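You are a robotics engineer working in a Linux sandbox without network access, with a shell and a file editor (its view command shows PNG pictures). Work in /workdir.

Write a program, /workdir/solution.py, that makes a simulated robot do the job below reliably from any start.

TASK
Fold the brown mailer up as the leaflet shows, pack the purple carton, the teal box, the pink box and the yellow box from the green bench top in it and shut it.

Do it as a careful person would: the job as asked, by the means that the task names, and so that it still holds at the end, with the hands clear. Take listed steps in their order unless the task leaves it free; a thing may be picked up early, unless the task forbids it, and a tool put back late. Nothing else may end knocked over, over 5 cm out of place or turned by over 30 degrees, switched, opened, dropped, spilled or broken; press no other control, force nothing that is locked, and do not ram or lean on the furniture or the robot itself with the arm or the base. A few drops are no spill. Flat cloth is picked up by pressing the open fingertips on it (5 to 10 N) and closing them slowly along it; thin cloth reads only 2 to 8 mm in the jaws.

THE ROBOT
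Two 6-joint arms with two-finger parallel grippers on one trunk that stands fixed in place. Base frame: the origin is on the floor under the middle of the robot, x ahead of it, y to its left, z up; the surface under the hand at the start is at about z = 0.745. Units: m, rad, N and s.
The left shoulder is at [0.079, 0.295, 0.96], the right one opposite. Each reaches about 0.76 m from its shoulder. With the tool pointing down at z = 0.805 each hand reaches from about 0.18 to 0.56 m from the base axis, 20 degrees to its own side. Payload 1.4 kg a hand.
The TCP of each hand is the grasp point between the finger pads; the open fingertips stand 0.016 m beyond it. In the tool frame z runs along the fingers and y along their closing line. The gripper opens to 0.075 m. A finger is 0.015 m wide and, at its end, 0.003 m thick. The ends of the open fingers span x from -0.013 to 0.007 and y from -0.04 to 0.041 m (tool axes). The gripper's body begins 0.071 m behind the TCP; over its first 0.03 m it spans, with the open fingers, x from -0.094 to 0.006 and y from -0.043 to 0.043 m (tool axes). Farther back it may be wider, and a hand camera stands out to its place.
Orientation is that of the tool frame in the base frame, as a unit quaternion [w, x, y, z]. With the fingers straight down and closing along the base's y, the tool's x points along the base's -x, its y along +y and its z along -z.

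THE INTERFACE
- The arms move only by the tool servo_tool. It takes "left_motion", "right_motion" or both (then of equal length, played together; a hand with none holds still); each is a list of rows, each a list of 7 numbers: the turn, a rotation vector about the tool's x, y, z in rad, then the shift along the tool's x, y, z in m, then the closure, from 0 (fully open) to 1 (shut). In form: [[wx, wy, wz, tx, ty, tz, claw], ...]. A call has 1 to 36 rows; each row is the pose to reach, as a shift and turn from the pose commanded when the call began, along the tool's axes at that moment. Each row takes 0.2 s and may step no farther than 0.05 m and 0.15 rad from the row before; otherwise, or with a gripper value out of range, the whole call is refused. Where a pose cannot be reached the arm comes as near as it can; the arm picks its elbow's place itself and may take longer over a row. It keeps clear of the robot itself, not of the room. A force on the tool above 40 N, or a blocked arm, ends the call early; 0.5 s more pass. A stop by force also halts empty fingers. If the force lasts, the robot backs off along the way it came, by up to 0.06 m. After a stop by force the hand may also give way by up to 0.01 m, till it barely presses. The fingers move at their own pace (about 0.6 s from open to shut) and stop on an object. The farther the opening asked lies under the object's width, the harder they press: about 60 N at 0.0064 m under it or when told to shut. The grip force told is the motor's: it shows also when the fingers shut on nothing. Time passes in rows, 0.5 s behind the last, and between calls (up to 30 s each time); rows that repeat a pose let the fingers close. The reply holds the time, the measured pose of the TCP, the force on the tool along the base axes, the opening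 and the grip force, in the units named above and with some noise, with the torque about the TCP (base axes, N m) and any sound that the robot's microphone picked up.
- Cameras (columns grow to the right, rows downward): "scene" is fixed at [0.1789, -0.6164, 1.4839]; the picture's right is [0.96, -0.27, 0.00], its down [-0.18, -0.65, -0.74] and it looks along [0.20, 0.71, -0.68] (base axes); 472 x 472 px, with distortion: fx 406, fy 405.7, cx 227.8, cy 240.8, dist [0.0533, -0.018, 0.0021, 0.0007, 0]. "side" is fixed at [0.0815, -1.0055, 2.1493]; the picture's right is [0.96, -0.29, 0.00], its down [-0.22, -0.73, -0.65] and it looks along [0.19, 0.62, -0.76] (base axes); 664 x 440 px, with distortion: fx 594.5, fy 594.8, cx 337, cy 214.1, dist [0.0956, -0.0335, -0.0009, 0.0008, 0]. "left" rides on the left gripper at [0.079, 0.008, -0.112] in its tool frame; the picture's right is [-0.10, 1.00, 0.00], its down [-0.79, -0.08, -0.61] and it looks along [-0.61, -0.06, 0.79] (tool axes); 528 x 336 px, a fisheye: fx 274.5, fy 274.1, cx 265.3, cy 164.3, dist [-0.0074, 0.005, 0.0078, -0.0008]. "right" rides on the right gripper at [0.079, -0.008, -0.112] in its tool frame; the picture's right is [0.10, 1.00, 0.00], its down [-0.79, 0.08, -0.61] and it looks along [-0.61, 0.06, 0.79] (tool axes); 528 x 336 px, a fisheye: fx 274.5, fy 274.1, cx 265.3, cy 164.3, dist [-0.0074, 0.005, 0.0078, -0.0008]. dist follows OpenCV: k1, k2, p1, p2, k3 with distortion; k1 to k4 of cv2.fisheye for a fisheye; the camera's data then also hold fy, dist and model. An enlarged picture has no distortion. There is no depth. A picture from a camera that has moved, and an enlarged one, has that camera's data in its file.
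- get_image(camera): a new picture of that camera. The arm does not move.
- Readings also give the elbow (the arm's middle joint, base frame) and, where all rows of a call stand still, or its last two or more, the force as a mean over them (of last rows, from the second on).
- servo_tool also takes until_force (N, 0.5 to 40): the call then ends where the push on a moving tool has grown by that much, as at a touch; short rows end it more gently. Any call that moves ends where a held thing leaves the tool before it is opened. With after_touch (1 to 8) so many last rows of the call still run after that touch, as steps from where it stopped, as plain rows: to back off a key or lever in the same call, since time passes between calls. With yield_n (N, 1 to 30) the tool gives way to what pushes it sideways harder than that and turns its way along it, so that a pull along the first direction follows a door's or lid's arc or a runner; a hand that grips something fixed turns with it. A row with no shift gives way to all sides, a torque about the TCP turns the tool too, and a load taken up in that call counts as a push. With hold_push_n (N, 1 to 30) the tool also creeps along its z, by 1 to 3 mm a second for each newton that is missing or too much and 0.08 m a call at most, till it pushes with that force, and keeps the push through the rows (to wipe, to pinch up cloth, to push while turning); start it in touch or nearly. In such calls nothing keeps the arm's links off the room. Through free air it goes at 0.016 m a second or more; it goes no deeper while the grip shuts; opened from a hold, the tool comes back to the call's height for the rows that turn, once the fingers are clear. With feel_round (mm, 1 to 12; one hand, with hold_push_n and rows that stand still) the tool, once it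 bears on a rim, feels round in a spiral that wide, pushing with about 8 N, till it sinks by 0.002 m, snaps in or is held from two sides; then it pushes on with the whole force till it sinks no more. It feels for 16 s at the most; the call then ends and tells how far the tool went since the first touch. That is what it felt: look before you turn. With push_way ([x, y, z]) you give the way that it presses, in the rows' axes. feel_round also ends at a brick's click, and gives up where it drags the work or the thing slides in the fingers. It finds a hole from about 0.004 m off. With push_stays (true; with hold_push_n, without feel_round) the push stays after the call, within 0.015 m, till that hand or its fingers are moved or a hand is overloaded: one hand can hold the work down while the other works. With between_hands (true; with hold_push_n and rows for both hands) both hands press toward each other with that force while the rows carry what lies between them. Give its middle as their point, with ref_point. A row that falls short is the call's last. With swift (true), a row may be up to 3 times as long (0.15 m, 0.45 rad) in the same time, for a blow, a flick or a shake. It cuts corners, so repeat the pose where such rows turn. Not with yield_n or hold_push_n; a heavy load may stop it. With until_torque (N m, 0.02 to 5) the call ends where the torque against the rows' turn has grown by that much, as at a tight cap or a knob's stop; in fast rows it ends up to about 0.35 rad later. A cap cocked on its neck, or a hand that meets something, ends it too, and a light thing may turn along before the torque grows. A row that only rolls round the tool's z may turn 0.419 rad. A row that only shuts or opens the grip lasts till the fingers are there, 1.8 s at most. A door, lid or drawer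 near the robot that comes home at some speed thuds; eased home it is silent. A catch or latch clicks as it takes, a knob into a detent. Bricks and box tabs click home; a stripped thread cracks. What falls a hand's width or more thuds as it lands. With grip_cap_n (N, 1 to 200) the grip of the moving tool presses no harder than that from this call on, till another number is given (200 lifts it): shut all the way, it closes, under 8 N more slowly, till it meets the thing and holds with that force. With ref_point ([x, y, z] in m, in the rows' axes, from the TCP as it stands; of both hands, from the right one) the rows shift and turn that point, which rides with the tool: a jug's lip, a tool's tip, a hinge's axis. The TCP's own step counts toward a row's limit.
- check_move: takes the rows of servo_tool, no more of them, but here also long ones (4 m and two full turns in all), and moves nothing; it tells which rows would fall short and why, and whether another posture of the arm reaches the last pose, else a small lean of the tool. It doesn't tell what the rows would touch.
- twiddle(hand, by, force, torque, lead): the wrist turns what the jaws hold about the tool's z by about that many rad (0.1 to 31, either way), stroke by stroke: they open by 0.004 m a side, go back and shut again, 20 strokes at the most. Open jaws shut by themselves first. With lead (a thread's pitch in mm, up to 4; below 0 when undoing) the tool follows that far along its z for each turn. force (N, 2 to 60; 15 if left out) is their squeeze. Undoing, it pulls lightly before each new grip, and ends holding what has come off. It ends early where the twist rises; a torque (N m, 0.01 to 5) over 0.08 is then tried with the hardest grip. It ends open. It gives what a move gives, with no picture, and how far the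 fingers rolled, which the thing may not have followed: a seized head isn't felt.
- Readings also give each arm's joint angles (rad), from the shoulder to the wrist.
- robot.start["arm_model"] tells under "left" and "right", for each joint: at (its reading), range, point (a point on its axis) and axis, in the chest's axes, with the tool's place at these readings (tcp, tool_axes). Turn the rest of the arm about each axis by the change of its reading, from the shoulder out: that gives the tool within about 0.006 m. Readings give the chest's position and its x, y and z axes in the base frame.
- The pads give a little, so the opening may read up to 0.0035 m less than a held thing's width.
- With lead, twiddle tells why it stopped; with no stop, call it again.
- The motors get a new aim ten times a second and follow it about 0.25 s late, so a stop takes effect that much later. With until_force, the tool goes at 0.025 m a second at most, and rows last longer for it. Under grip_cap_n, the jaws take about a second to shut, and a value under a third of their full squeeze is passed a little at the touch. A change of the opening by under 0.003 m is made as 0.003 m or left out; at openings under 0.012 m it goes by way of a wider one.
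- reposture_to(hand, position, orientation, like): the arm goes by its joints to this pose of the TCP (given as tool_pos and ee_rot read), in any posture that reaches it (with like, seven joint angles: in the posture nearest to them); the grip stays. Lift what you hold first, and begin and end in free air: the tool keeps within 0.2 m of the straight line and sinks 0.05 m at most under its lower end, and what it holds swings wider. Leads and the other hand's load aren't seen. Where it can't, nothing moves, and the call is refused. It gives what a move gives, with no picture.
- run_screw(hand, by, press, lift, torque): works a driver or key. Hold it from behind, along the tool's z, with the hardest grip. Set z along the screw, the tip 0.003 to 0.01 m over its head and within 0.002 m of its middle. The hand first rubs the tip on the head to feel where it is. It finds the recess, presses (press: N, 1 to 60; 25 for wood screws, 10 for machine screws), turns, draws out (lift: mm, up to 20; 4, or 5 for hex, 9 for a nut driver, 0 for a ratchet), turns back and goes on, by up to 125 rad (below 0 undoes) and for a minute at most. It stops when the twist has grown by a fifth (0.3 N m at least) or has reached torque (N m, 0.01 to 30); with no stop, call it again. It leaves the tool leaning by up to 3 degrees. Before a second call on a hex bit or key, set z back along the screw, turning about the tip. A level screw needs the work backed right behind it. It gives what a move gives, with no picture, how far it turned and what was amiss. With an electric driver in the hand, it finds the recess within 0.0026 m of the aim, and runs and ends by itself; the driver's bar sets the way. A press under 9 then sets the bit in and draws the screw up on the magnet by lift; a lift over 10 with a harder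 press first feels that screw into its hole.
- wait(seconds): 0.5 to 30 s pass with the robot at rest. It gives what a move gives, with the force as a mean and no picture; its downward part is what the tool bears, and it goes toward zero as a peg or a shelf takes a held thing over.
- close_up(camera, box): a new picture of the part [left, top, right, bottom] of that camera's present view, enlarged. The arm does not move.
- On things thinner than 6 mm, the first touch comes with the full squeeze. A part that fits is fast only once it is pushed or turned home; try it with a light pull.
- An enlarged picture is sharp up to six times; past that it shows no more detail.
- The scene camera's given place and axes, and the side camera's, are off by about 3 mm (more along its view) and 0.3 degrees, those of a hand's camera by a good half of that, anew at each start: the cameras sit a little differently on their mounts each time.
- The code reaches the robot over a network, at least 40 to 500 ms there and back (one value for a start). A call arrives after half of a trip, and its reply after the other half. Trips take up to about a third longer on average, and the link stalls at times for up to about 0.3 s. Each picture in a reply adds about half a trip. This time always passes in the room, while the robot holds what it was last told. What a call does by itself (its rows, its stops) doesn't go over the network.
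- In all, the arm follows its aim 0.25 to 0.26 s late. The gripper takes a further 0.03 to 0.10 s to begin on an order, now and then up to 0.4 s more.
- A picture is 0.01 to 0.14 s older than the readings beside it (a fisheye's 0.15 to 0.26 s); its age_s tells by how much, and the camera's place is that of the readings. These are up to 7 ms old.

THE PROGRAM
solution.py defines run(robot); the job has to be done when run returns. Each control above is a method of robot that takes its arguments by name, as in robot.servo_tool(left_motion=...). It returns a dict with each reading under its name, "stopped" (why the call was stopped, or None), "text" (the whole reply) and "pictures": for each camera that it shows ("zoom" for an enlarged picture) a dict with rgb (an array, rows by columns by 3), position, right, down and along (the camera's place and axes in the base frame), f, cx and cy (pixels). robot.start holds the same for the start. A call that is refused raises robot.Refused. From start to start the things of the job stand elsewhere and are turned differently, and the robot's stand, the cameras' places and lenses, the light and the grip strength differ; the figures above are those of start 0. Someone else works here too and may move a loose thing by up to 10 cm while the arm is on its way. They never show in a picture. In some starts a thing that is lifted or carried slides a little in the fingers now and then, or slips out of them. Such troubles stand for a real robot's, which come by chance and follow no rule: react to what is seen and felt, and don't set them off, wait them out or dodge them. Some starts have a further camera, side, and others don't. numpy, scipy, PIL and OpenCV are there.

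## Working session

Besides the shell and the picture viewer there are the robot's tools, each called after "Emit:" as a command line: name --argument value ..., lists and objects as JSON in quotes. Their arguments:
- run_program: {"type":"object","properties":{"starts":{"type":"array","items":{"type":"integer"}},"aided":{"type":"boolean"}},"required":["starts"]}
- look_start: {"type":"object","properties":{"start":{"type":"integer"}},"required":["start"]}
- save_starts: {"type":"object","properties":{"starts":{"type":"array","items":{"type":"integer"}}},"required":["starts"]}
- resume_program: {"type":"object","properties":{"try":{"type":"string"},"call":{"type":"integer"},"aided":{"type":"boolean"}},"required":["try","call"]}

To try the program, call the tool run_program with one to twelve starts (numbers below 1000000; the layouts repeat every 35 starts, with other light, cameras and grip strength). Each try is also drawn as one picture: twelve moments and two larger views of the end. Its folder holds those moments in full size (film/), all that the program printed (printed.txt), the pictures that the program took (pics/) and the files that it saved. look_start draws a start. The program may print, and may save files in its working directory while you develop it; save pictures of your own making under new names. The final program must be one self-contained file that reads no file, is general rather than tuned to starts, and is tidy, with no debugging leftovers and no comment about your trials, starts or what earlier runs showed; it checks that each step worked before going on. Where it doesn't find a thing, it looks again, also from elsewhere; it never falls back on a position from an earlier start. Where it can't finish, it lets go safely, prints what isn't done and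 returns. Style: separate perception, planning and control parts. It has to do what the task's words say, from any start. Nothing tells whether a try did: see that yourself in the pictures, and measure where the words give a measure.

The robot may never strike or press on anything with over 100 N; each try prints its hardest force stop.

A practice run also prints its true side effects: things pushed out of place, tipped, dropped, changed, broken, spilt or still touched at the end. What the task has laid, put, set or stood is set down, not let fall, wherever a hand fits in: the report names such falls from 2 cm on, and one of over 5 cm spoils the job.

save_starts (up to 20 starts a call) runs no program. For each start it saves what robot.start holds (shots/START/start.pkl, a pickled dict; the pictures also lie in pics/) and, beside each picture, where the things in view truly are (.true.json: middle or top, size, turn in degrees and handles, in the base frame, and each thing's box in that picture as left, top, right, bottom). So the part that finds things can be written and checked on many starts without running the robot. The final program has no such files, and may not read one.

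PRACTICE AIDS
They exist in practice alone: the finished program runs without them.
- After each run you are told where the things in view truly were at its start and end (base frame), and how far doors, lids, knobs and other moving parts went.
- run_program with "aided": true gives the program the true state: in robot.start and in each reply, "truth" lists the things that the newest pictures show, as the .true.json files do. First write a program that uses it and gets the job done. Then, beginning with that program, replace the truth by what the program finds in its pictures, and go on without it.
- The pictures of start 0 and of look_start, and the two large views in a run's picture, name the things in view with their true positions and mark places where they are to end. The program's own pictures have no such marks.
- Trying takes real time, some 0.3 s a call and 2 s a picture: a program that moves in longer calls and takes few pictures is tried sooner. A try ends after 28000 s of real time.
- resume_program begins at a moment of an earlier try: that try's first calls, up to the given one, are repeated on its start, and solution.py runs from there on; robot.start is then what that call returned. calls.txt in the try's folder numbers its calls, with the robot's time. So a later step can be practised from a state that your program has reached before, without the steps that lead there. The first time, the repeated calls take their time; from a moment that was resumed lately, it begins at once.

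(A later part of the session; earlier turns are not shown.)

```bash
                for hand in self.hands.values():
                    hand.sent = hand.tcp
                idle = {name: hand.order for name, hand in self.hands.items() if name not in batch[0]}
                self._play([idle] if idle else [], {}, False)
                done = re.search(r"row (\d+)", stop)
                rows = self._within_limits(batch[min(int(done[1]) if done else len(batch), len(batch) - 1):] + rows)
            elif stop or "out of reach" in reply["text"]:
                for name in HANDS if stop else batch[0]:
                    self.hands[name].restart()
                raise Slipped(stop) if "left the tool" in stop else Failed(stop or "an arm fell short")


class Eyes:
    """Takes pictures, and gives them the true poses of their cameras."""

    def __init__(self, robot, hands):
        self.robot, self.hands = robot, hands
        pictures = robot.start["pictures"]
        self.lenses = {name: Lens(picture) for name, picture in pictures.items()}
        self.seats = {name: inverse(self._bearer(name)) @ camera_pose(picture) for name, picture in pictures.items()}
        self.fixed = {name: np.eye(4) for name in pictures if name not in HANDS}
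        self.tints = {}

    def _bearer(self, camera):
        return self.hands[camera].tcp @ TIP if camera in HANDS else np.eye(4)

    def _correction(self, camera):
        if camera not in HANDS:
            return self.fixed[camera]
        hand = self.hands[camera]
        return hand.tip @ hand.arm.mount(hand.arm.errors) @ inverse(self._bearer(camera))

    def _view(self, camera, picture):
        return View(picture, self._correction(camera) @ camera_pose(picture), self.tints[camera])

    def whole(self, camera):
        picture = self.robot.get_image(camera=camera)["pictures"][camera]
        if camera not in self.tints:
            self.tints[camera] = bench_tint(picture["rgb"])
        return self._view(camera, picture)

    def close(self, camera, points):
        """An enlarged view of some points."""
        lens = self.lenses[camera]
        place = self._correction(camera) @ self._bearer(camera) @ self.seats[camera]
        pixels = lens.project(carried(inverse(place), points))
        size = np.array([lens.width, lens.height])
        margin = 30 * lens.focal[0] / length(points.mean(0) - place[:3, 3])
        low = np.clip(pixels.min(0) - margin, 0, size - 60)
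        high = np.clip(pixels.max(0) + margin, low + 60, size)
        reply = self.robot.close_up(camera=camera, box=[int(value) for value in (*low, *high)])
        return self._view(camera, reply["pictures"]["zoom"])


E
cat > 6_job.py <<'E'
# ======================================================================================
# The job
# ======================================================================================

class Job:
    """The steps of the job. Each looks whether it has worked, and tries again if not."""

    def __init__(self, robot):
        self.rig = Rig(robot)
        self.hands = self.rig.hands
        self.eyes = Eyes(robot, self.hands)
        self.boxes = {name: Box(name, size) for name, size in BOX_SIZES.items()}
        self.place, self.bench, self.carrier = None, None, None
        self.angles = dict.fromkeys(PANELS, 0.0)

    def steps(self):
        return [("find the mailer and the boxes", self.survey),
                ("clear the boxes out of the way", self.clear_bench),
                ("raise the front wall", self.raise_front_wall),
                ("raise the back wall", self.raise_back_wall),
                ("fold the ears in", self.fold_ears),
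                ("roll the side walls in", self.roll_sides),
                ("pack the boxes", self.pack),
                ("fold the lid's flaps and shut it", self.shut_lid)]

    # ---- Shared means ----------------------------------------------------------------

    def move(self, **arguments):
        """Moves in the mailer's frame."""
        self.rig.move(self.place, **arguments)

    def aim(self, hand):
        """The hand's present target in the mailer's frame."""
        return self.hands[hand].aim.moved(inverse(self.place))

    def until(self, done, action, trouble, tries=3, unsure=None):
        """Repeats an action until it has worked."""
        for _ in range(tries):
            if done():
                return
            try:
                action()
            except Failed as failure:
                print(f"Trying again: {failure}.")
                self.let_go()
                if unsure is not None:
                    self.look(HANDS, unsure)
        if not done():
            raise Failed(trouble)

    def let_go(self):
        """Sets down what is carried, opens both hands and takes them away."""
        if self.carrier:
            hand, height = self.carrier
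            self.carrier, aim = None, self.hands[hand].aim
            self.rig.move(**{hand: [aim.shifted(z=height - aim.tip[2, 3])]}, speed=50)
        self.rig.move(**{name: [hand.aim.relaxed()] for name, hand in self.hands.items()}, grip=200)
        for name, hand in self.hands.items():
            free = hand.aim.opened(min(WIDEST, max(hand.width + 12, 28)))
            if hand.aim.tip[2, 3] < 920:
                self.rig.move(**{name: [free, free, free.backed(60)]})
            self.rig.move(**{name: [resting(name)]})

    def look(self, hands, unsure=None):
        """Measures the mailer's place, and the angles in `unsure`, with free hands and fixed cameras."""
        unsure = unsure or {}
        away = {hand: [watching(hand)] for hand in hands if apart(self.hands[hand].aim.tip, watching(hand).tip)[0] > 1}
        if away:
            self.rig.move(**away, speed=220, hold=1)
        cameras = [*hands, *self.eyes.fixed]
        for wide in (False, True):
            if wide:
                yaws = bench_place(self.place)[2] + np.arange(-60, 61, 10)
                self.place = search_mailer([self.eyes.whole(camera) for camera in cameras], self.angles, yaws)
            points = carried(self.place, folded(OUTLINES, self.angles))
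            views = [self.eyes.close(camera, points) for camera in cameras]
            place, angles, misfit = fit_mailer(views, self.place, self.angles, unsure)
            if misfit < .05:
                break
        if misfit > .15:
            raise Failed("the mailer does not look as it should")
        self.place, self.angles = place, angles

    def grasp(self, hand, target, opening, widths, lead=70):
        """Comes in along the fingers, shuts them and checks what they hold."""
        wide = target.opened(opening)
        self.move(**{hand: [wide.backed(lead), wide.backed(25), wide]}, hold=1)
        self.rig.settle(hand)
        self.shut(hand, widths)

    def shut(self, hand, widths):
        self.rig.move(**{hand: [self.hands[hand].aim.opened(0)]}, hold=3, grip=200)
        if not widths[0] < self.hands[hand].width < widths[1]:
            raise Failed(f"the {hand} hand has missed its hold")

    def release(self, hand, opening=30, lead=70):
        slack = self.hands[hand].aim.relaxed()
        free = slack.opened(opening)
        self.rig.move(**{hand: [slack, free, free, free.backed(lead), resting(hand).opened(opening)]})

    def bring(self, hand, hold, place, weight):
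        """Slides the mailer, held so, to a place and presses it on the bench there."""
        self.rig.move(place, **{hand: [hold.shifted(z=2)]}, speed=80)
        self.place = place
        self.move(**{hand: [hold, hold.pressing(-weight * Z)]}, hold=1)

    def push_over(self, hand, target_at, stages, holder):
        """Pushes a panel over in stages, fitting the force to how far the fingers trail."""
        extra, ends = 0, [*stages, stages[-1], stages[-1]]
        for start, end in zip(ends, ends[1:]):
            path = [target_at(angle, extra) for angle in np.linspace(start, end, int((end - start) / 8) + 2)[1:]]
            self.move(**{hand: path, OTHER[hand]: [holder(target) for target in path]}, speed=50, hold=1)
            way = self.place[:3, :3] @ unit(target_at(end, 5).force)
            lag = (self.hands[hand].aim.tip - self.hands[hand].tip)[:3, 3] @ way
            if end == stages[-1] and lag < 2:
                break
            extra = np.clip(extra + .9 * lag / self.hands[hand].softness(way), -3, 5)
        return extra

    # ---- Finding things --------------------------------------------------------------

    def survey(self):
        for _ in range(3):
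            if self.calibrate():
                break
        else:
            raise Failed("the flat mailer was not found")
        views = []
        for postures in zip(*[surveying(hand) for hand in HANDS]):
            self.rig.move(**{hand: [posture] for hand, posture in zip(HANDS, postures)}, speed=220, hold=1)
            views += [self.eyes.whole(hand) for hand in HANDS]
        self.bench = measure_bench(views)
        self.calibrate_fixed_cameras()
        for box in self.boxes.values():
            if not self.locate(box, views):
                self.find(box)

    def calibrate(self):
        """Finds the blank, and from views of it the errors of both arms' readings."""
        self.rig.move(**{hand: surveying(hand)[:1] for hand in HANDS}, hold=1)
        views = [self.eyes.whole(camera) for camera in (*HANDS, *self.eyes.fixed)]
        blank = search_mailer(views, {}, np.arange(-180, 180, 10))
        blank = fit_mailer(views, blank, {}, {})[0]
        sightings = {hand: [] for hand in HANDS}
        for postures in zip(*[[watching(hand), *calibrating(hand, blank), watching(hand)] for hand in HANDS]):
            self.rig.move(**{hand: [posture] for hand, posture in zip(HANDS, postures)}, speed=200, hold=1)
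            for name, hand in self.hands.items():
                view = self.eyes.whole(name)
                camera = fit_camera(view, blank, aim_camera(view, blank) if len(sightings[name]) < 3 else view.place, 1)
                if camera is not None:
                    seen = camera @ inverse(view.place) @ hand.tip @ hand.arm.mount(hand.arm.errors)
                    sightings[name].append((hand.links, seen))
                    hand.arm.calibrate(sightings[name])
        # What both arms' feet have in common is the error of the blank's first place.
        feet = [hand.arm.foot(hand.arm.errors) for hand in self.hands.values()]
        self.place = on_bench(*bench_place(inverse(between(*feet, .5)) @ blank))
        good = True
        for name, hand in self.hands.items():
            pairs = [(joints, self.place @ inverse(blank) @ seen) for joints, seen in sightings[name]]
            if len(pairs) >= 7:
                misses = hand.arm.calibrate(pairs)
                pairs = [pair for pair, miss in zip(pairs, misses) if miss < max(2, 2.5 * np.median(misses))]
            if len(pairs) < 7 or hand.arm.calibrate(pairs).max() > 3:
                hand.arm.errors, good = 0 * hand.arm.errors, False
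        return good

    def calibrate_fixed_cameras(self):
        """Corrects the fixed cameras against the blank, and gives up those that see too little of it."""
        cameras, self.eyes.fixed = self.eyes.fixed, {}
        self.look(HANDS)
        self.rig.move(**{hand: surveying(hand)[-1:] for hand in HANDS}, speed=220)
        self.eyes.fixed = cameras
        for camera in list(cameras):
            view = self.eyes.close(camera, carried(self.place, BORDER))
            place = fit_camera(view, self.place, aim_camera(view, self.place), .3)
            if place is None:
                del cameras[camera]
            else:
                cameras[camera] = place @ inverse(view.place) @ cameras[camera]

    def ground_at(self, point):
        """The height of what lies on the bench at a point: the blank or nothing."""
        local = carried(inverse(self.place), point)
        flat = ["base"] if self.angles["back"] > 30 else PANELS
        return CARD if any(depth_in(PANELS[name][1], local) > 0 for name in flat) else 0

    def locate(self, box, views, near=None):
        point = search_box(views, box, near)
        place = None if point is None else fit_box(views, box, point, self.ground_at(point))
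        if place is not None:
            box.place = place
        return place is not None

    def find(self, box):
        """Looks for a box all over the bench, from ever lower."""
        for drop in (0, 50):
            for postures in zip(*[[watching(hand), *surveying(hand)] for hand in HANDS]):
                self.rig.move(**{hand: [posture.shifted(z=-drop * (self.angles["back"] < 30))]
                                 for hand, posture in zip(HANDS, postures)}, speed=220, hold=1)
                if self.locate(box, [self.eyes.whole(camera) for camera in (*HANDS, *self.eyes.fixed)]):
                    return self.rig.move(**{hand: [resting(hand)] for hand in HANDS}, speed=220)
        raise Failed(f"the {box.name} was not found")

    # ---- Moving the boxes ------------------------------------------------------------

    def others(self, box):
        return [other for other in self.boxes.values() if other is not box and not other.packed]

    def hover(self, hand, box, grasp):
        """Looks at a box from over its grasp. Tells whether it still lies where it was."""
        target, was = Target(box.place @ grasp, WIDEST).backed(HOVER), box.place
        here = self.hands[hand].aim
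        self.rig.move(**{hand: [here.shifted(z=max(0, 830 - here.tip[2, 3])).opened(WIDEST), target]}, speed=200, hold=1)
        if not self.locate(box, [self.eyes.whole(hand)], was[:2, 3]):
            self.find(box)
            return False
        turn = wrapped(bench_place(box.place)[2] - bench_place(was)[2], 180)
        box.place = pose(was[:3, :3] @ rotation(Z * np.radians(turn)), box.place[:3, 3])
        return length((box.place - was)[:3, 3]) < 15 and abs(turn) < 12

    def pick(self, hand, box, grasp, squared, width):
        """Grips a box. Returns the tip's pose in the box's frame."""
        target = Target(box.place @ grasp, WIDEST)
        self.rig.move(**{hand: [target.backed(30), target]}, speed=90, hold=1)
        self.rig.settle(hand)
        self.rig.move(**{hand: [target.opened(0)]}, hold=6, grip=25)
        if not width - 5 < self.hands[hand].width < width + 2.5:
            self.rig.move(**{hand: [target, target, target.backed(HOVER)]}, grip=200)
            raise Slipped(f"the {box.name} is not in the jaws")
        miss = (inverse(target.tip) @ self.hands[hand].tip)[:3, 3]
        self.carrier = hand, target.tip[2, 3]
        return squared @ shift(miss[0], 0, miss[2])

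    def set_down(self, hand, target, room):
        """Lowers what is carried until it stands, and leaves it there."""
        self.rig.move(**{hand: [target.shifted(z=3), target.shifted(z=-1).pressing(-2 * Z)]}, speed=40, hold=1,
                      carrying=True)
        if (self.hands[hand].tip - target.tip)[2, 3] > 3:
            self.rig.move(**{hand: [target.shifted(z=-2).pressing(-5 * Z)]}, hold=1, carrying=True)
        free, self.carrier = target.opened(min(WIDEST, self.hands[hand].width + room)), None
        self.rig.move(**{hand: [free, free, free, free.backed(30), free.backed(HOVER + 15)]}, speed=110, grip=200)

    def transfer(self, hand, box, places):
        """Takes a box to one of the places. Tells whether it has."""
        for _ in range(4):
            plan = plan_transfer(self.hands[hand].arm, box, self.others(box), places)
            if plan is None:
                return False
            grasp, squared, width, place = plan
            if self.hover(hand, box, grasp):
                held = Target(self.pick(hand, box, grasp, squared, width))
                place = on_bench(*bench_place(place), self.ground_at(place[:3, 3]))
                height, start = carrying_height(box, place, self.others(box)), self.hands[hand].aim
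                try:
                    self.rig.move(**{hand: [start.shifted(z=height), held.moved(place).shifted(z=height)]},
                                  speed=130, carrying=True)
                    self.set_down(hand, held.moved(place), 30)
                except Slipped:
                    self.carrier, place = None, self.hands[hand].tip @ inverse(held.tip)
                    raise
                finally:
                    box.place = on_bench(*bench_place(place), self.ground_at(place[:3, 3]))
                return True
        return False

    def park(self, box):
        """Takes a box to the bench's left end, by way of the middle if need be."""
        relay = [on_bench(RELAY[0] + dx, RELAY[1], yaw) for dx in (0, 40) for yaw in range(-180, 180, 15)]
        for _ in range(6):
            hand = "left" if box.place[1, 3] > RELAY[1] - 50 else "right"
            if self.hands[OTHER[hand]].aim.tip[2, 3] < 920:
                self.rig.move(**{OTHER[hand]: [resting(OTHER[hand])]}, speed=220)
            try:
                if hand == "left" and self.transfer(hand, box, parking_places(
                        self.hands[hand].arm, box, self.others(box), self.bench)):
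                    return
                self.transfer(hand, box, relay)
            except Failed as failure:
                print(f"Trying again: {failure}.")
                self.let_go()
        raise Failed(f"the {box.name} could not be moved")

    def clear_bench(self):
        def distance(box):
            return length(box.place[:2, 3] - self.hands["left" if box.place[1, 3] > 0 else "right"].arm.shoulder[:2])

        for box in sorted(self.boxes.values(), key=lambda box: (box.place[1, 3] < 0, distance(box))):
            self.park(box)
        self.rig.move(**{hand: [resting(hand)] for hand in HANDS}, speed=220)

    # ---- The front and back walls ----------------------------------------------------

    def slide_blank(self):
        goal = work_place(self.bench)

        def there():
            distance, angle = apart(self.place, goal)
            return distance < 12 and angle < 6

        def stroke():
            end = next_slide(self.place, goal, self.bench)
            paths = {name: sliding(hand.arm, self.place, end, self.bench) for name, hand in self.hands.items()}
            self.rig.move(**{hand: [path[0].shifted(z=80), path[0].shifted(z=22)] for hand, path in paths.items()})
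            self.rig.move(**{hand: [path[0].shifted(z=7), path[0].relaxed(), path[0].relaxed().pressing(-3 * Z), path[0]]
                             for hand, path in paths.items()}, speed=40, hold=1)
            self.rig.move(**paths, speed=60)
            self.rig.move(**{hand: [path[-1].shifted(z=1).pressing(-2 * Z), path[-1].shifted(z=15), path[-1].shifted(z=70)]
                             for hand, path in paths.items()}, speed=100)
            self.place = between(self.place, end, .8)
            self.look(HANDS)

        self.until(there, stroke, "the blank would not slide into place", 14, {})

    def raise_front_wall(self):
        unsure = {"front": (-2, 110)}

        def attempt():
            if self.angles["front"] < 7:
                self.slide_blank()
                self.lift_front_edge()
            else:
                self.push_front_wall()
            self.look(HANDS, unsure)

        self.look(HANDS)
        self.until(lambda: self.angles["front"] > 62, attempt, "the front wall does not stand", 9, unsure)

    def lift_front_edge(self):
        """Pinches the front wall between its crease and its edge, and tips it up."""
        self.move(left=[spanning_front(0, WIDEST, height=height) for height in (90, 20, 14)])
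        self.move(left=[spanning_front(0, WIDEST, height=6)], speed=50, hold=1)
        self.move(left=[spanning_front(0, WIDEST, height=5)], from_reading=True, hold=1)
        self.move(left=[spanning_front(0, WIDEST, *forces) for forces in ((0, 0), (2, 0), (4, 2), (11, 7), (11, 7), (16, 2))],
                  speed=20, hold=1)
        self.move(left=[spanning_front(0, FRONT_DEPTH + 3, 16, 2).opened(FRONT_DEPTH - 6)], hold=6, grip=12)
        span = self.hands["left"].width
        self.move(left=[spanning_front(angle, span, 18, -min(4, angle / 6)).opened(span - 6)
                        for angle in np.linspace(7, 33, 4)], spin=41, hold=1)
        self.move(left=[spanning_front(angle, span, 18).opened(span - 6) for angle in (33, 26, 20)], spin=9)
        self.move(left=[spanning_front(20, span + 1, 16).opened(WIDEST), spanning_front(20, WIDEST, 2),
                        spanning_front(20, WIDEST, height=10), spanning_front(13, WIDEST, height=25),
                        spanning_front(0, WIDEST, height=90)], spin=23, speed=80, grip=200)
        self.angles["front"] = 12

    def push_front_wall(self):
        """The left hand holds the base down while the right pushes the wall well past upright."""
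        start = min(self.angles["front"], 60)

        def target_at(angle, extra):
            force = np.interp(angle, (12, 30, 90, 143), (0, 3.5, 5, 6)) + extra
            return front_push(angle, force * np.clip((angle - start) / 20, 0, 1))

        def holder(push):
            return HOLDING_DOWN.pressing(-.6 * push.force * (1, 1, 0) - 20 * Z)

        ready = front_push(start, 0).shifted(y=-21)
        self.move(left=[HOLDING_DOWN.shifted(z=90), HOLDING_DOWN.shifted(z=24)], right=[resting("right").moved(inverse(self.place))])
        self.move(left=[HOLDING_DOWN.shifted(z=7), HOLDING_DOWN, HOLDING_DOWN.pressing(-3 * Z), holder(ready)], speed=40, hold=1)
        self.move(right=[ready.shifted(z=85), ready.shifted(z=22)])
        self.move(right=[ready], speed=50, hold=1)
        self.rig.settle("right")
        extra = self.push_over("right", target_at, [start, *[a for a in (40, 75, 110, 143) if a > start + 10]], holder)
        self.rig.wait(12)
        path = [front_push(angle, max(0, (6 + extra) * (angle - 88) / 55)) for angle in (135, 125, 115, 105, 95, 85, 70)]
        self.move(right=path, left=[holder(target) for target in path], speed=40, hold=1)
        self.move(right=[fingertip((75, -115, 125), (20, -60, 90)), resting("right").moved(inverse(self.place))])
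        self.move(left=[HOLDING_DOWN.pressing(-2 * Z), HOLDING_DOWN.shifted(z=15), HOLDING_DOWN.shifted(z=110)], speed=120)
        self.angles["front"] = 82

    def raise_back_wall(self):
        unsure = {"front": (45, 110), "back": (-3, 100)}

        def attempt():
            self.turn_back_wall()
            self.look(HANDS, unsure)

        self.until(lambda: self.angles["back"] > 52, attempt, "the back wall does not stand", 3, unsure)

    def turn_back_wall(self):
        """The right hand props the blank up, and the left takes the back wall and turns it over."""
        start, front = work_place(self.bench), self.angles["front"]
        self.rig.move(left=[resting("left")])
        self.grasp("right", front_hold(front), 40, (1, 5), 55)
        self.rig.move(start, right=[front_hold(front).shifted(z=3)], speed=80)
        self.rig.move(propped(start, 24), right=[front_hold(front - 5.5)], speed=100, spin=29, hold=1)
        try:
            self.rig.move(propped(start, 24), left=[back_hold(0, 20, -185, 95).opened(60), back_hold(0).opened(60)], hold=1)
            self.shut("left", (1, 8))
        except Failed:
            self.release("left", 60)
            self.rig.move(start, right=[front_hold(front)], speed=100, spin=29)
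            self.place = start
            raise
        self.release("right", 40, 50)
        self.rig.move(left=[back_turn(start, angle) for angle in np.linspace(0, 138, 19)[1:]], speed=80, spin=29, hold=1)
        self.rig.wait(15)
        self.place = on_bench(418, 35, -88)
        self.rig.move(on_bench(420, 40, -88), left=[back_hold(angle).pressing(-(1 + (angle - 85) / 27) * Z)
                                                    for angle in (125, 110, 95, 85)], spin=23, hold=1)
        self.release("left", 30, 60)
        self.angles["back"] = 68

    # ---- The ears and side walls -----------------------------------------------------

    def fold_ears(self):
        for hand in HANDS:
            ears = [f"{hand} front ear", f"{hand} back ear"]
            unsure = {"front": (45, 110), "back": (40, 100), **dict.fromkeys(ears, (-20, 130))}

            def attempt():
                self.hold_front_wall(OTHER[hand])
                self.look([hand], {"back": (40, 100)})
                for wall, ear in zip(("front", "back"), ears):
                    if self.angles[ear] < 60:
                        self.fold_ear(hand, wall)
                self.rig.move(**{hand: [resting(hand)]})
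                self.release(OTHER[hand])
                self.look(HANDS, unsure)

            self.until(lambda: min(self.angles[ear] for ear in ears) >= 60, attempt, f"a {hand} ear stands out", 4, unsure)

    def hold_front_wall(self, hand):
        [[taken], [upright]] = [for_hand(hand, [handle(angle)])[hand] for angle in (self.angles["front"], 90)]
        self.rig.move(**{hand: [resting(hand)]}, speed=220)
        self.grasp(hand, taken, 40, (1, 5), 85)
        self.bring(hand, upright, FOLD_PLACE, 14)
        self.angles["front"] = 90

    def fold_ear(self, hand, wall):
        ear, wall_angle, top = f"{hand} {wall} ear", self.angles[wall], 148
        start = max(0, self.angles[ear])
        ready, leaving = ear_push(wall, wall_angle, start, 0, 14), ear_push(wall, wall_angle, 55, 0)
        self.move(**for_hand(hand, [ready.shifted(60, 0, 90), ready.shifted(50, 0, 10), ready]))
        self.move(**for_hand(hand, [ear_push(wall, wall_angle, angle) for angle in np.linspace(start, top, 15)]), speed=60, hold=6)
        self.move(**for_hand(hand, [ear_push(wall, wall_angle, angle, max(0, (angle - 80) / (top - 80)))
                                    for angle in np.linspace(top, 55, 7)[1:]]), speed=50)
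        self.move(**for_hand(hand, [leaving.shifted(50, 0, 10), leaving.shifted(70, 0, 80)]))
        self.angles[ear] = 82

    def roll_sides(self):
        for hand in ("right", "left"):
            unsure = {f"{hand} outer": (-3, 95), f"{hand} top": (-3, 100), f"{hand} inner": (-3, 110),
                      "front": (45, 100), "back": (40, 100)}

            def attempt():
                self.roll_side(hand, *(self.hold_back_ear() if hand == "right" else self.hold_right_wall()))
                self.release(OTHER[hand])
                self.look(HANDS, unsure)

            self.until(lambda: self.angles[f"{hand} inner"] > 75 and self.angles[f"{hand} outer"] > 80, attempt,
                       f"the {hand} side wall is not locked", 3, unsure)

    def hold_back_ear(self):
        """The left hand pulls the back wall upright by its ear. Returns the hold and the far edge."""
        self.rig.move(left=[resting("left")], speed=220)
        self.grasp("left", ear_hold(self.angles["back"], self.angles["left back ear"]).mirrored(), 40, (1, 5))
        hold = ear_hold(90, 88).mirrored()
        self.bring("left", hold, FOLD_PLACE, 4)
        self.angles.update({"back": 90, "left back ear": 88})
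        self.look(["right"], {"back": (70, 100)})
        return hold, -240

    def hold_right_wall(self):
        self.rig.move(right=[resting("right")], speed=220)
        self.grasp("right", side_hold(45), 34, (6.5, 12), 80)
        hold = Target(inverse(self.place) @ self.hands["right"].tip, 0)
        self.bring("right", hold, FOLD_PLACE, 8)
        self.look(["left"])
        return hold, 99

    def roll_side(self, hand, hold, far_edge):
        """The holding hand tips the side up; the other gets under it and rolls it over the ears."""
        holder = OTHER[hand]
        tipped = turn_about(far_edge * X, Y, np.sign(far_edge) * np.degrees(56 / (242 + abs(far_edge))))
        self.move(**{holder: [hold, hold.moved(tipped)]},
                  **for_hand(hand, [side_jaws(np.array([275, -10, height]), 60, 0) for height in (90, 14)]))
        self.move(**for_hand(hand, [side_jaws(np.array([215, -10, 14]), 60, 0)]), speed=80, hold=1)
        self.move(**{holder: [hold, hold.pressing(-9 * Z)]}, **for_hand(hand, [side_roll(18, 6)]), speed=50, hold=1)
        self.move(**for_hand(hand, [side_roll(outer, outer * 8 / 15 - 1) for outer in range(30, 91, 15)]), speed=60, hold=1)
        self.move(**for_hand(hand, [side_roll(90, curl, np.interp(curl, (48, 90, 120, 165), (30, 42, 42, 20)))
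                                    for curl in (60, 75, 90, 105, 120, 135, 145, 155, 165)]), speed=60, hold=1)
        self.move(**for_hand(hand, [side_hold(38, 14)]), hold=4, grip=200)
        for height, grip in ((38, 15), (28, 15), (18, 13), (8, 10)):
            self.move(**for_hand(hand, [side_hold(height, 14).pressing(-1.6 * grip * Z)]), speed=12, hold=2, grip=grip)
            if "click" in self.rig.heard:
                break
        self.move(**for_hand(hand, [side_hold(height + 4, 14)]), grip=200)
        self.release(hand, 24, 110)
        self.angles.update({f"{hand} outer": 90, f"{hand} top": 85, f"{hand} inner": 95, f"{hand} front ear": 90,
                            f"{hand} back ear": 90, "front": 88, "back": 88})

    # ---- Packing ---------------------------------------------------------------------

    def pack(self):
        if apart(self.place, FOLD_PLACE)[0] > 20 or apart(self.place, FOLD_PLACE)[1] > 10:
            self.hold_right_wall()
            self.release("right")
        for name in PACKING:
            box = self.boxes[name]
            self.until(lambda: box.packed, lambda: self.pack_box(box), f"the {name} is not in the mailer", 5)
        self.rig.move(left=[resting("left")], speed=220)

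    def pack_box(self, box):
        arm, others = self.hands["left"].arm, self.others(box)
        choices = [(arm.margins([box.place @ grasp])[0], index) for index, grasp in enumerate(packing_grasps(box))
                   if can_take(arm, [box.place], grasp, others, .06)[0]]
        if not choices:
            return self.park(box)
        if max(choices)[1]:
            box.place = box.place @ turn_about(np.zeros(3), Z, 180)
        grasp = packing_grasps(box)[0]
        if not self.hover("left", box, grasp):
            return None
        self.look(["right"])
        held = Target(self.pick("left", box, grasp, grasp, box.size[1]))
        goal, start = held.moved(self.place @ packed_pose(box)), self.hands["left"].aim
        above = goal.backed(85)
        beside = above.shifted(*self.place[:3, :3] @ (-165 - PACKING[box.name][0], 0, 0))
        try:
            low = carrying_height(box, beside.tip, others)
            self.rig.move(left=[start.shifted(z=low), beside.shifted(z=start.tip[2, 3] + low + 5 - beside.tip[2, 3]),
                                beside, above], speed=130, hold=1, carrying=True)
            self.rig.move(left=[goal.backed(32)], speed=70, hold=1, carrying=True)
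            self.rig.settle("left")
            self.set_down("left", goal, 9)
        except Slipped:
            self.carrier = None
            print(f"The {box.name} has slipped.")
        box.packed = self.shows_inside(box, above)
        if not box.packed:
            self.let_go()
            self.find(box)
        return None

    def shows_inside(self, box, above):
        self.rig.move(left=[above.opened(WIDEST).shifted(z=25)], hold=1)
        point = search_box([self.eyes.whole("left")], box, self.place[:2, 3], 40)
        self.rig.move(left=[above.shifted(*self.place[:3, :3] @ (-200, 0, 25))], speed=200)
        return point is not None and (np.abs(carried(inverse(self.place), point)[:2]) < (85, 55)).all()

    # ---- The lid ---------------------------------------------------------------------

    def shut_lid(self):
        unsure = {"lid": (-10, 95), "tuck": (-5, 150), "left wing": (-5, 140), "right wing": (-5, 140)}

        def attempt():
            self.look(HANDS, unsure)
            self.hold_right_wall()
            self.fold_wing("left")
            self.release("right")
            self.rig.move(left=[self.hands["left"].aim.pressing(-6 * Z)], hold=1)
            self.angles["left wing"] = 172
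            self.look(["right"], {"lid": (-12, 12)})
            self.fold_tuck()
            self.fold_wing("right")
            self.leave_wing("right")
            self.angles["right wing"] = 93
            self.look(["right"], {"lid": (-12, 12), "tuck": (-5, 110), "right wing": (-5, 140)})
            self.close_lid()
            self.look(HANDS, {"lid": (-10, 95)})

        self.until(lambda: self.angles["lid"] > 85, attempt, "the lid is not shut", 1)

    def fold_wing(self, hand):
        """Folds a wing flat against the lid, and ends pinching both."""
        ready = wing_push(0, 0, 14).opened(0)
        self.rig.move(**{hand: [resting(hand).opened(0)]}, speed=220)
        self.move(**for_hand(hand, [ready.backed(50), ready]))
        self.move(**for_hand(hand, [wing_push(angle) for angle in range(0, 151, 15)]), speed=60, hold=1)
        self.move(**for_hand(hand, [WING_PINCH]), hold=3, grip=200)
        if not 4 < self.hands[hand].width < 8:
            raise Failed(f"the {hand} wing is not folded")

    def leave_wing(self, hand, frame=np.eye(4), lever=40):
        path = [wing_push(angle, max(0, (angle - 97) / 53), lever=lever).moved(frame) for angle in range(165, 70, -15)]
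        self.move(**for_hand(hand, path), speed=50)
        self.rig.move(**{hand: [self.hands[hand].aim.backed(70), resting(hand)]})

    def fold_tuck(self):
        pinch = self.aim("left").relaxed()

        def target_at(angle, extra):
            return tuck_push(angle, np.interp(angle, (0, 30, 90, 130), (0, 2.6, 3.8, 4.6)) + extra)

        def holder(push):
            return pinch.pressing(-.5 * push.force * (1, 1, 0) - 6 * Z)

        ready = tuck_push(0, 0, 12)
        self.move(right=[ready.shifted(x=140), ready])
        self.push_over("right", target_at, [0, 45, 90, 125], holder)
        path = [tuck_push(angle, max(0, (angle - 68) / 13)) for angle in range(115, 45, -13)]
        self.move(right=path, left=[holder(target) for target in path], speed=50)
        self.move(right=[path[-1].shifted(z=15), path[-1].shifted(x=170, z=15)])
        self.angles["tuck"] = 63

    def close_lid(self):
        """The left hand tips the lid; the right squeezes the tuck in, guides it home and presses."""
        pinch, tipped = self.aim("left").relaxed(), 42
        self.move(left=[pinch.moved(lid_turn(angle)).pressing(-6 * Z) for angle in np.linspace(6, tipped, 6)],
                  speed=50, spin=17, hold=1)

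        def tuck_jaws(angle, force, gap=0):
            push = force * inward("tuck", {**WALLS_UP, "lid": tipped, "tuck": angle})
            return lid_jaws(on_lid("tuck", tipped, angle, 44, gap), 7, np.interp(angle, (80, 105), (68, 58)), force=push)

        start = min(self.angles["tuck"], 75)
        ready = tuck_jaws(start, 0, 22)
        self.move(right=[ready.shifted(170, 0, 30), ready])
        self.move(right=[tuck_jaws(start, 0, 2), tuck_jaws(80, 1.2), tuck_jaws(92, 2.2), tuck_jaws(105, 3)], speed=50, hold=1)
        self.move(right=[tuck_jaws(105, 0).pressing(-3 * Z).opened(36)], hold=5, grip=14)
        span = max(self.hands["right"].width, 40)
        self.leave_wing("left", lid_turn(tipped), 26)
        reach = span / 2 / sind(32.5)
        self.move(right=[lid_jaws(on_lid("tuck", lid, 115, reach), lid - 32.5, span, force=-2.5 * Z).opened(36)
                         for lid in (46, 52, 58, 66, 69)], speed=40, spin=17, hold=1)

        def pressing(lid, slope, opening, force, gap=0):
            return lid_jaws(on_lid("lid", lid, 90, reach, gap), slope, min(opening, WIDEST), True, -force * Z)

        self.move(right=[pressing(70, 28, span + 4, 3), pressing(71, 20, span + 10, 3), pressing(72, 8, span + 18, 3),
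                         pressing(73, 0, WIDEST, 3)], speed=40, spin=17, hold=1, grip=200)
        self.move(right=[pressing(lid, 0, WIDEST, force) for lid, force in ((80, 3), (90, 5), (90, 14))],
                  speed=40, spin=17, hold=2)
        self.move(right=[pressing(90, 0, WIDEST, 0, gap) for gap in (0, 15, 120)])
        self.angles.update({"lid": 90, "tuck": 90, "left wing": 92, "right wing": 92})


def run(robot):
    job = Job(robot)
    steps = job.steps()
    for index, (_, step) in enumerate(steps):
        try:
            step()
        except (Failed, robot.Refused) as failure:
            print(f"Stopped: {failure}. Not done: {'; '.join(name for name, _ in steps[index:])}.")
            try:
                job.let_go()
            except (Failed, robot.Refused) as further:
                print(f"The hands could not be taken clear: {further}.")
            return
    print("The mailer is folded, packed and shut.")
E
cat > /workdir/tools/build.sh <<'E'
cd /workdir; cat src/[1-6]_*.py > dev/prog.py
if [ "$1" = final ]; then cp dev/prog.py solution.py; else (cat dev/prog.py; echo; echo "HOOK=dict($1)"; cat src/hook.py) > solution.py; fi
E
```

```text
left hand out of reach, approached as far as the arm can: row 5 (row 5: the arm would meet the other arm; short by 0.028 m and 0.052 rad) right hand out of reach, approached as far as the arm can: row 5 (row 5: the arm would meet the other arm; short by 0.005 m and 0.035 rad)
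left hand out of reach, approached as far as the arm can: row 12 (row 12: the arm would meet the robot's body; short by 0.007 m and 0.017 rad)
left hand out of reach, approached as far as the arm can: row 1 (row 1: the arm would meet the robot's body; short by 0.004 m and 0.0 rad)
```

```bash
cd /workdir; ls; ls src dev tools; wc -l src/*; cat tools/build.sh; cat src/1_geometry.py
```

```text
dev
keep
pics
runs
shots
solution.py
src
start0
tools
v
dev:
__pycache__
arm.py
base.py
c13.pkl
c24.pkl
cal13.pkl
cal13b.pkl
exp054.py
fast.py
model.py
ops.py
rig.py
shape.py

src:
1_geometry.py
2_models.py
3_perception.py
4_planning.py
5_control.py
6_job.py

tools:
body.py
body2.py
build.sh
cal.py
cal2.py
cal3.py
cal4.py
clear.py
clear2.py
clear3.py
clear4.py
d.sh
dry.py
flex.py
flex2.py
flex3.py
geo.py
last.sh
mont.py
rect.py
show.sh
stiff.py
tops.py
  135 src/1_geometry.py
  223 src/2_models.py
  294 src/3_perception.py
  367 src/4_planning.py
  193 src/5_control.py
  641 src/6_job.py
 1853 total
cd /workdir; cat src/[1-6]_*.py > dev/prog.py
if [ "$1" = final ]; then cp dev/prog.py solution.py; else (cat dev/prog.py; echo; echo "HOOK=dict($1)"; cat src/hook.py) > solution.py; fi
"""Folds the flat mailer, packs the four small boxes into it and shuts it.

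Lengths are in mm, forces in N and angles in degrees, but joints are in rad. A pose is a 4 x 4
matrix. The mailer's frame lies under the middle of its base: x runs to its right, y to its lid.

Parts: geometry, models, perception, planning, control, and the job that joins them.
"""
import itertools
import re

import cv2
import numpy as np
from scipy.optimize import least_squares
from scipy.spatial.transform import Rotation


class Failed(Exception):
    """A step did not do what it was meant to."""


# ======================================================================================
# Geometry
# ======================================================================================

BENCH_HEIGHT = 745.0
X, Y, Z = np.eye(3)


def sind(angle):
    return np.sin(np.radians(angle))


def cosd(angle):
    return np.cos(np.radians(angle))


def wrapped(angle, period=360):
    return (angle + period / 2) % period - period / 2


def length(vector):
    return np.linalg.norm(vector, axis=-1)


def unit(vector):
    return np.asarray(vector, float) / (length(vector)[..., None] + 1e-12)


def lookup(value, rows):
    """Interpolates the further columns of a table at a value of its first."""
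    columns = np.array(rows, float).T
    return [np.interp(value, columns[0], column) for column in columns[1:]]


def rotation(vector):
    return cv2.Rodrigues(np.array(vector, float))[0]


def rotation_vector(matrix):
    return Rotation.from_matrix(matrix[:3, :3]).as_rotvec()


def pose(axes=np.eye(3), origin=(0, 0, 0)):
    matrix = np.eye(4)
    matrix[:3, :3], matrix[:3, 3] = axes, origin
    return matrix


def shift(x=0, y=0, z=0):
    return pose(origin=(x, y, z))


def turn_about(point, axis, angle):
    axes = rotation(unit(axis) * np.radians(angle))
    return pose(axes, point - axes @ point)


def inverse(matrix):
    return pose(matrix[:3, :3].T, -matrix[:3, :3].T @ matrix[:3, 3])


def carried(matrix, points):
    return np.asarray(points, float) @ matrix[:3, :3].T + matrix[:3, 3]


def between(first, second, share):
    axes = first[:3, :3] @ rotation(share * rotation_vector(inverse(first) @ second))
    return pose(axes, first[:3, 3] * (1 - share) + second[:3, 3] * share)


def apart(first, second):
    """The distance and the angle between two poses."""
    step = inverse(first) @ second
    return length(step[:3, 3]), np.degrees(length(rotation_vector(step)))


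def axes_along(z, x):
    """Axes with the given z, and their x as near to the given x as it can be."""
    z = unit(z)
    x = unit(x - z * (z @ x))
    return np.column_stack([x, np.cross(z, x), z])


def leaning(lean, azimuth, roll):
    """Axes of a tool whose body leans toward the azimuth; at roll 180 its camera hangs below."""
    toward = X * cosd(azimuth) + Y * sind(azimuth)
    upright = axes_along(-toward * sind(lean) - Z * cosd(lean), Z * sind(lean) - toward * cosd(lean))
    return upright @ rotation(Z * np.radians(roll))


def on_bench(x, y, yaw, height=0):
    return pose(rotation(Z * np.radians(yaw)), (x, y, BENCH_HEIGHT + height))


def bench_place(matrix):
    """x, y and yaw of a pose."""
    return matrix[0, 3], matrix[1, 3], np.degrees(np.arctan2(matrix[1, 0], matrix[0, 0]))


def along_outline(corners, spacing):
    """Points along a closed outline, its corners among them."""
    corners = np.array(corners, float)
    return np.vstack([np.linspace(a, b, int(length(b - a) // spacing) + 1, endpoint=False)
                      for a, b in zip(corners, np.roll(corners, -1, axis=0))])


def depth_in(outline, point):
    """How far a point lies inside an outline; negative outside."""
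    return cv2.pointPolygonTest(np.float32(outline), (float(point[0]), float(point[1])), True)


def in_space(points):
    return np.column_stack([points, np.zeros(len(points))])
```

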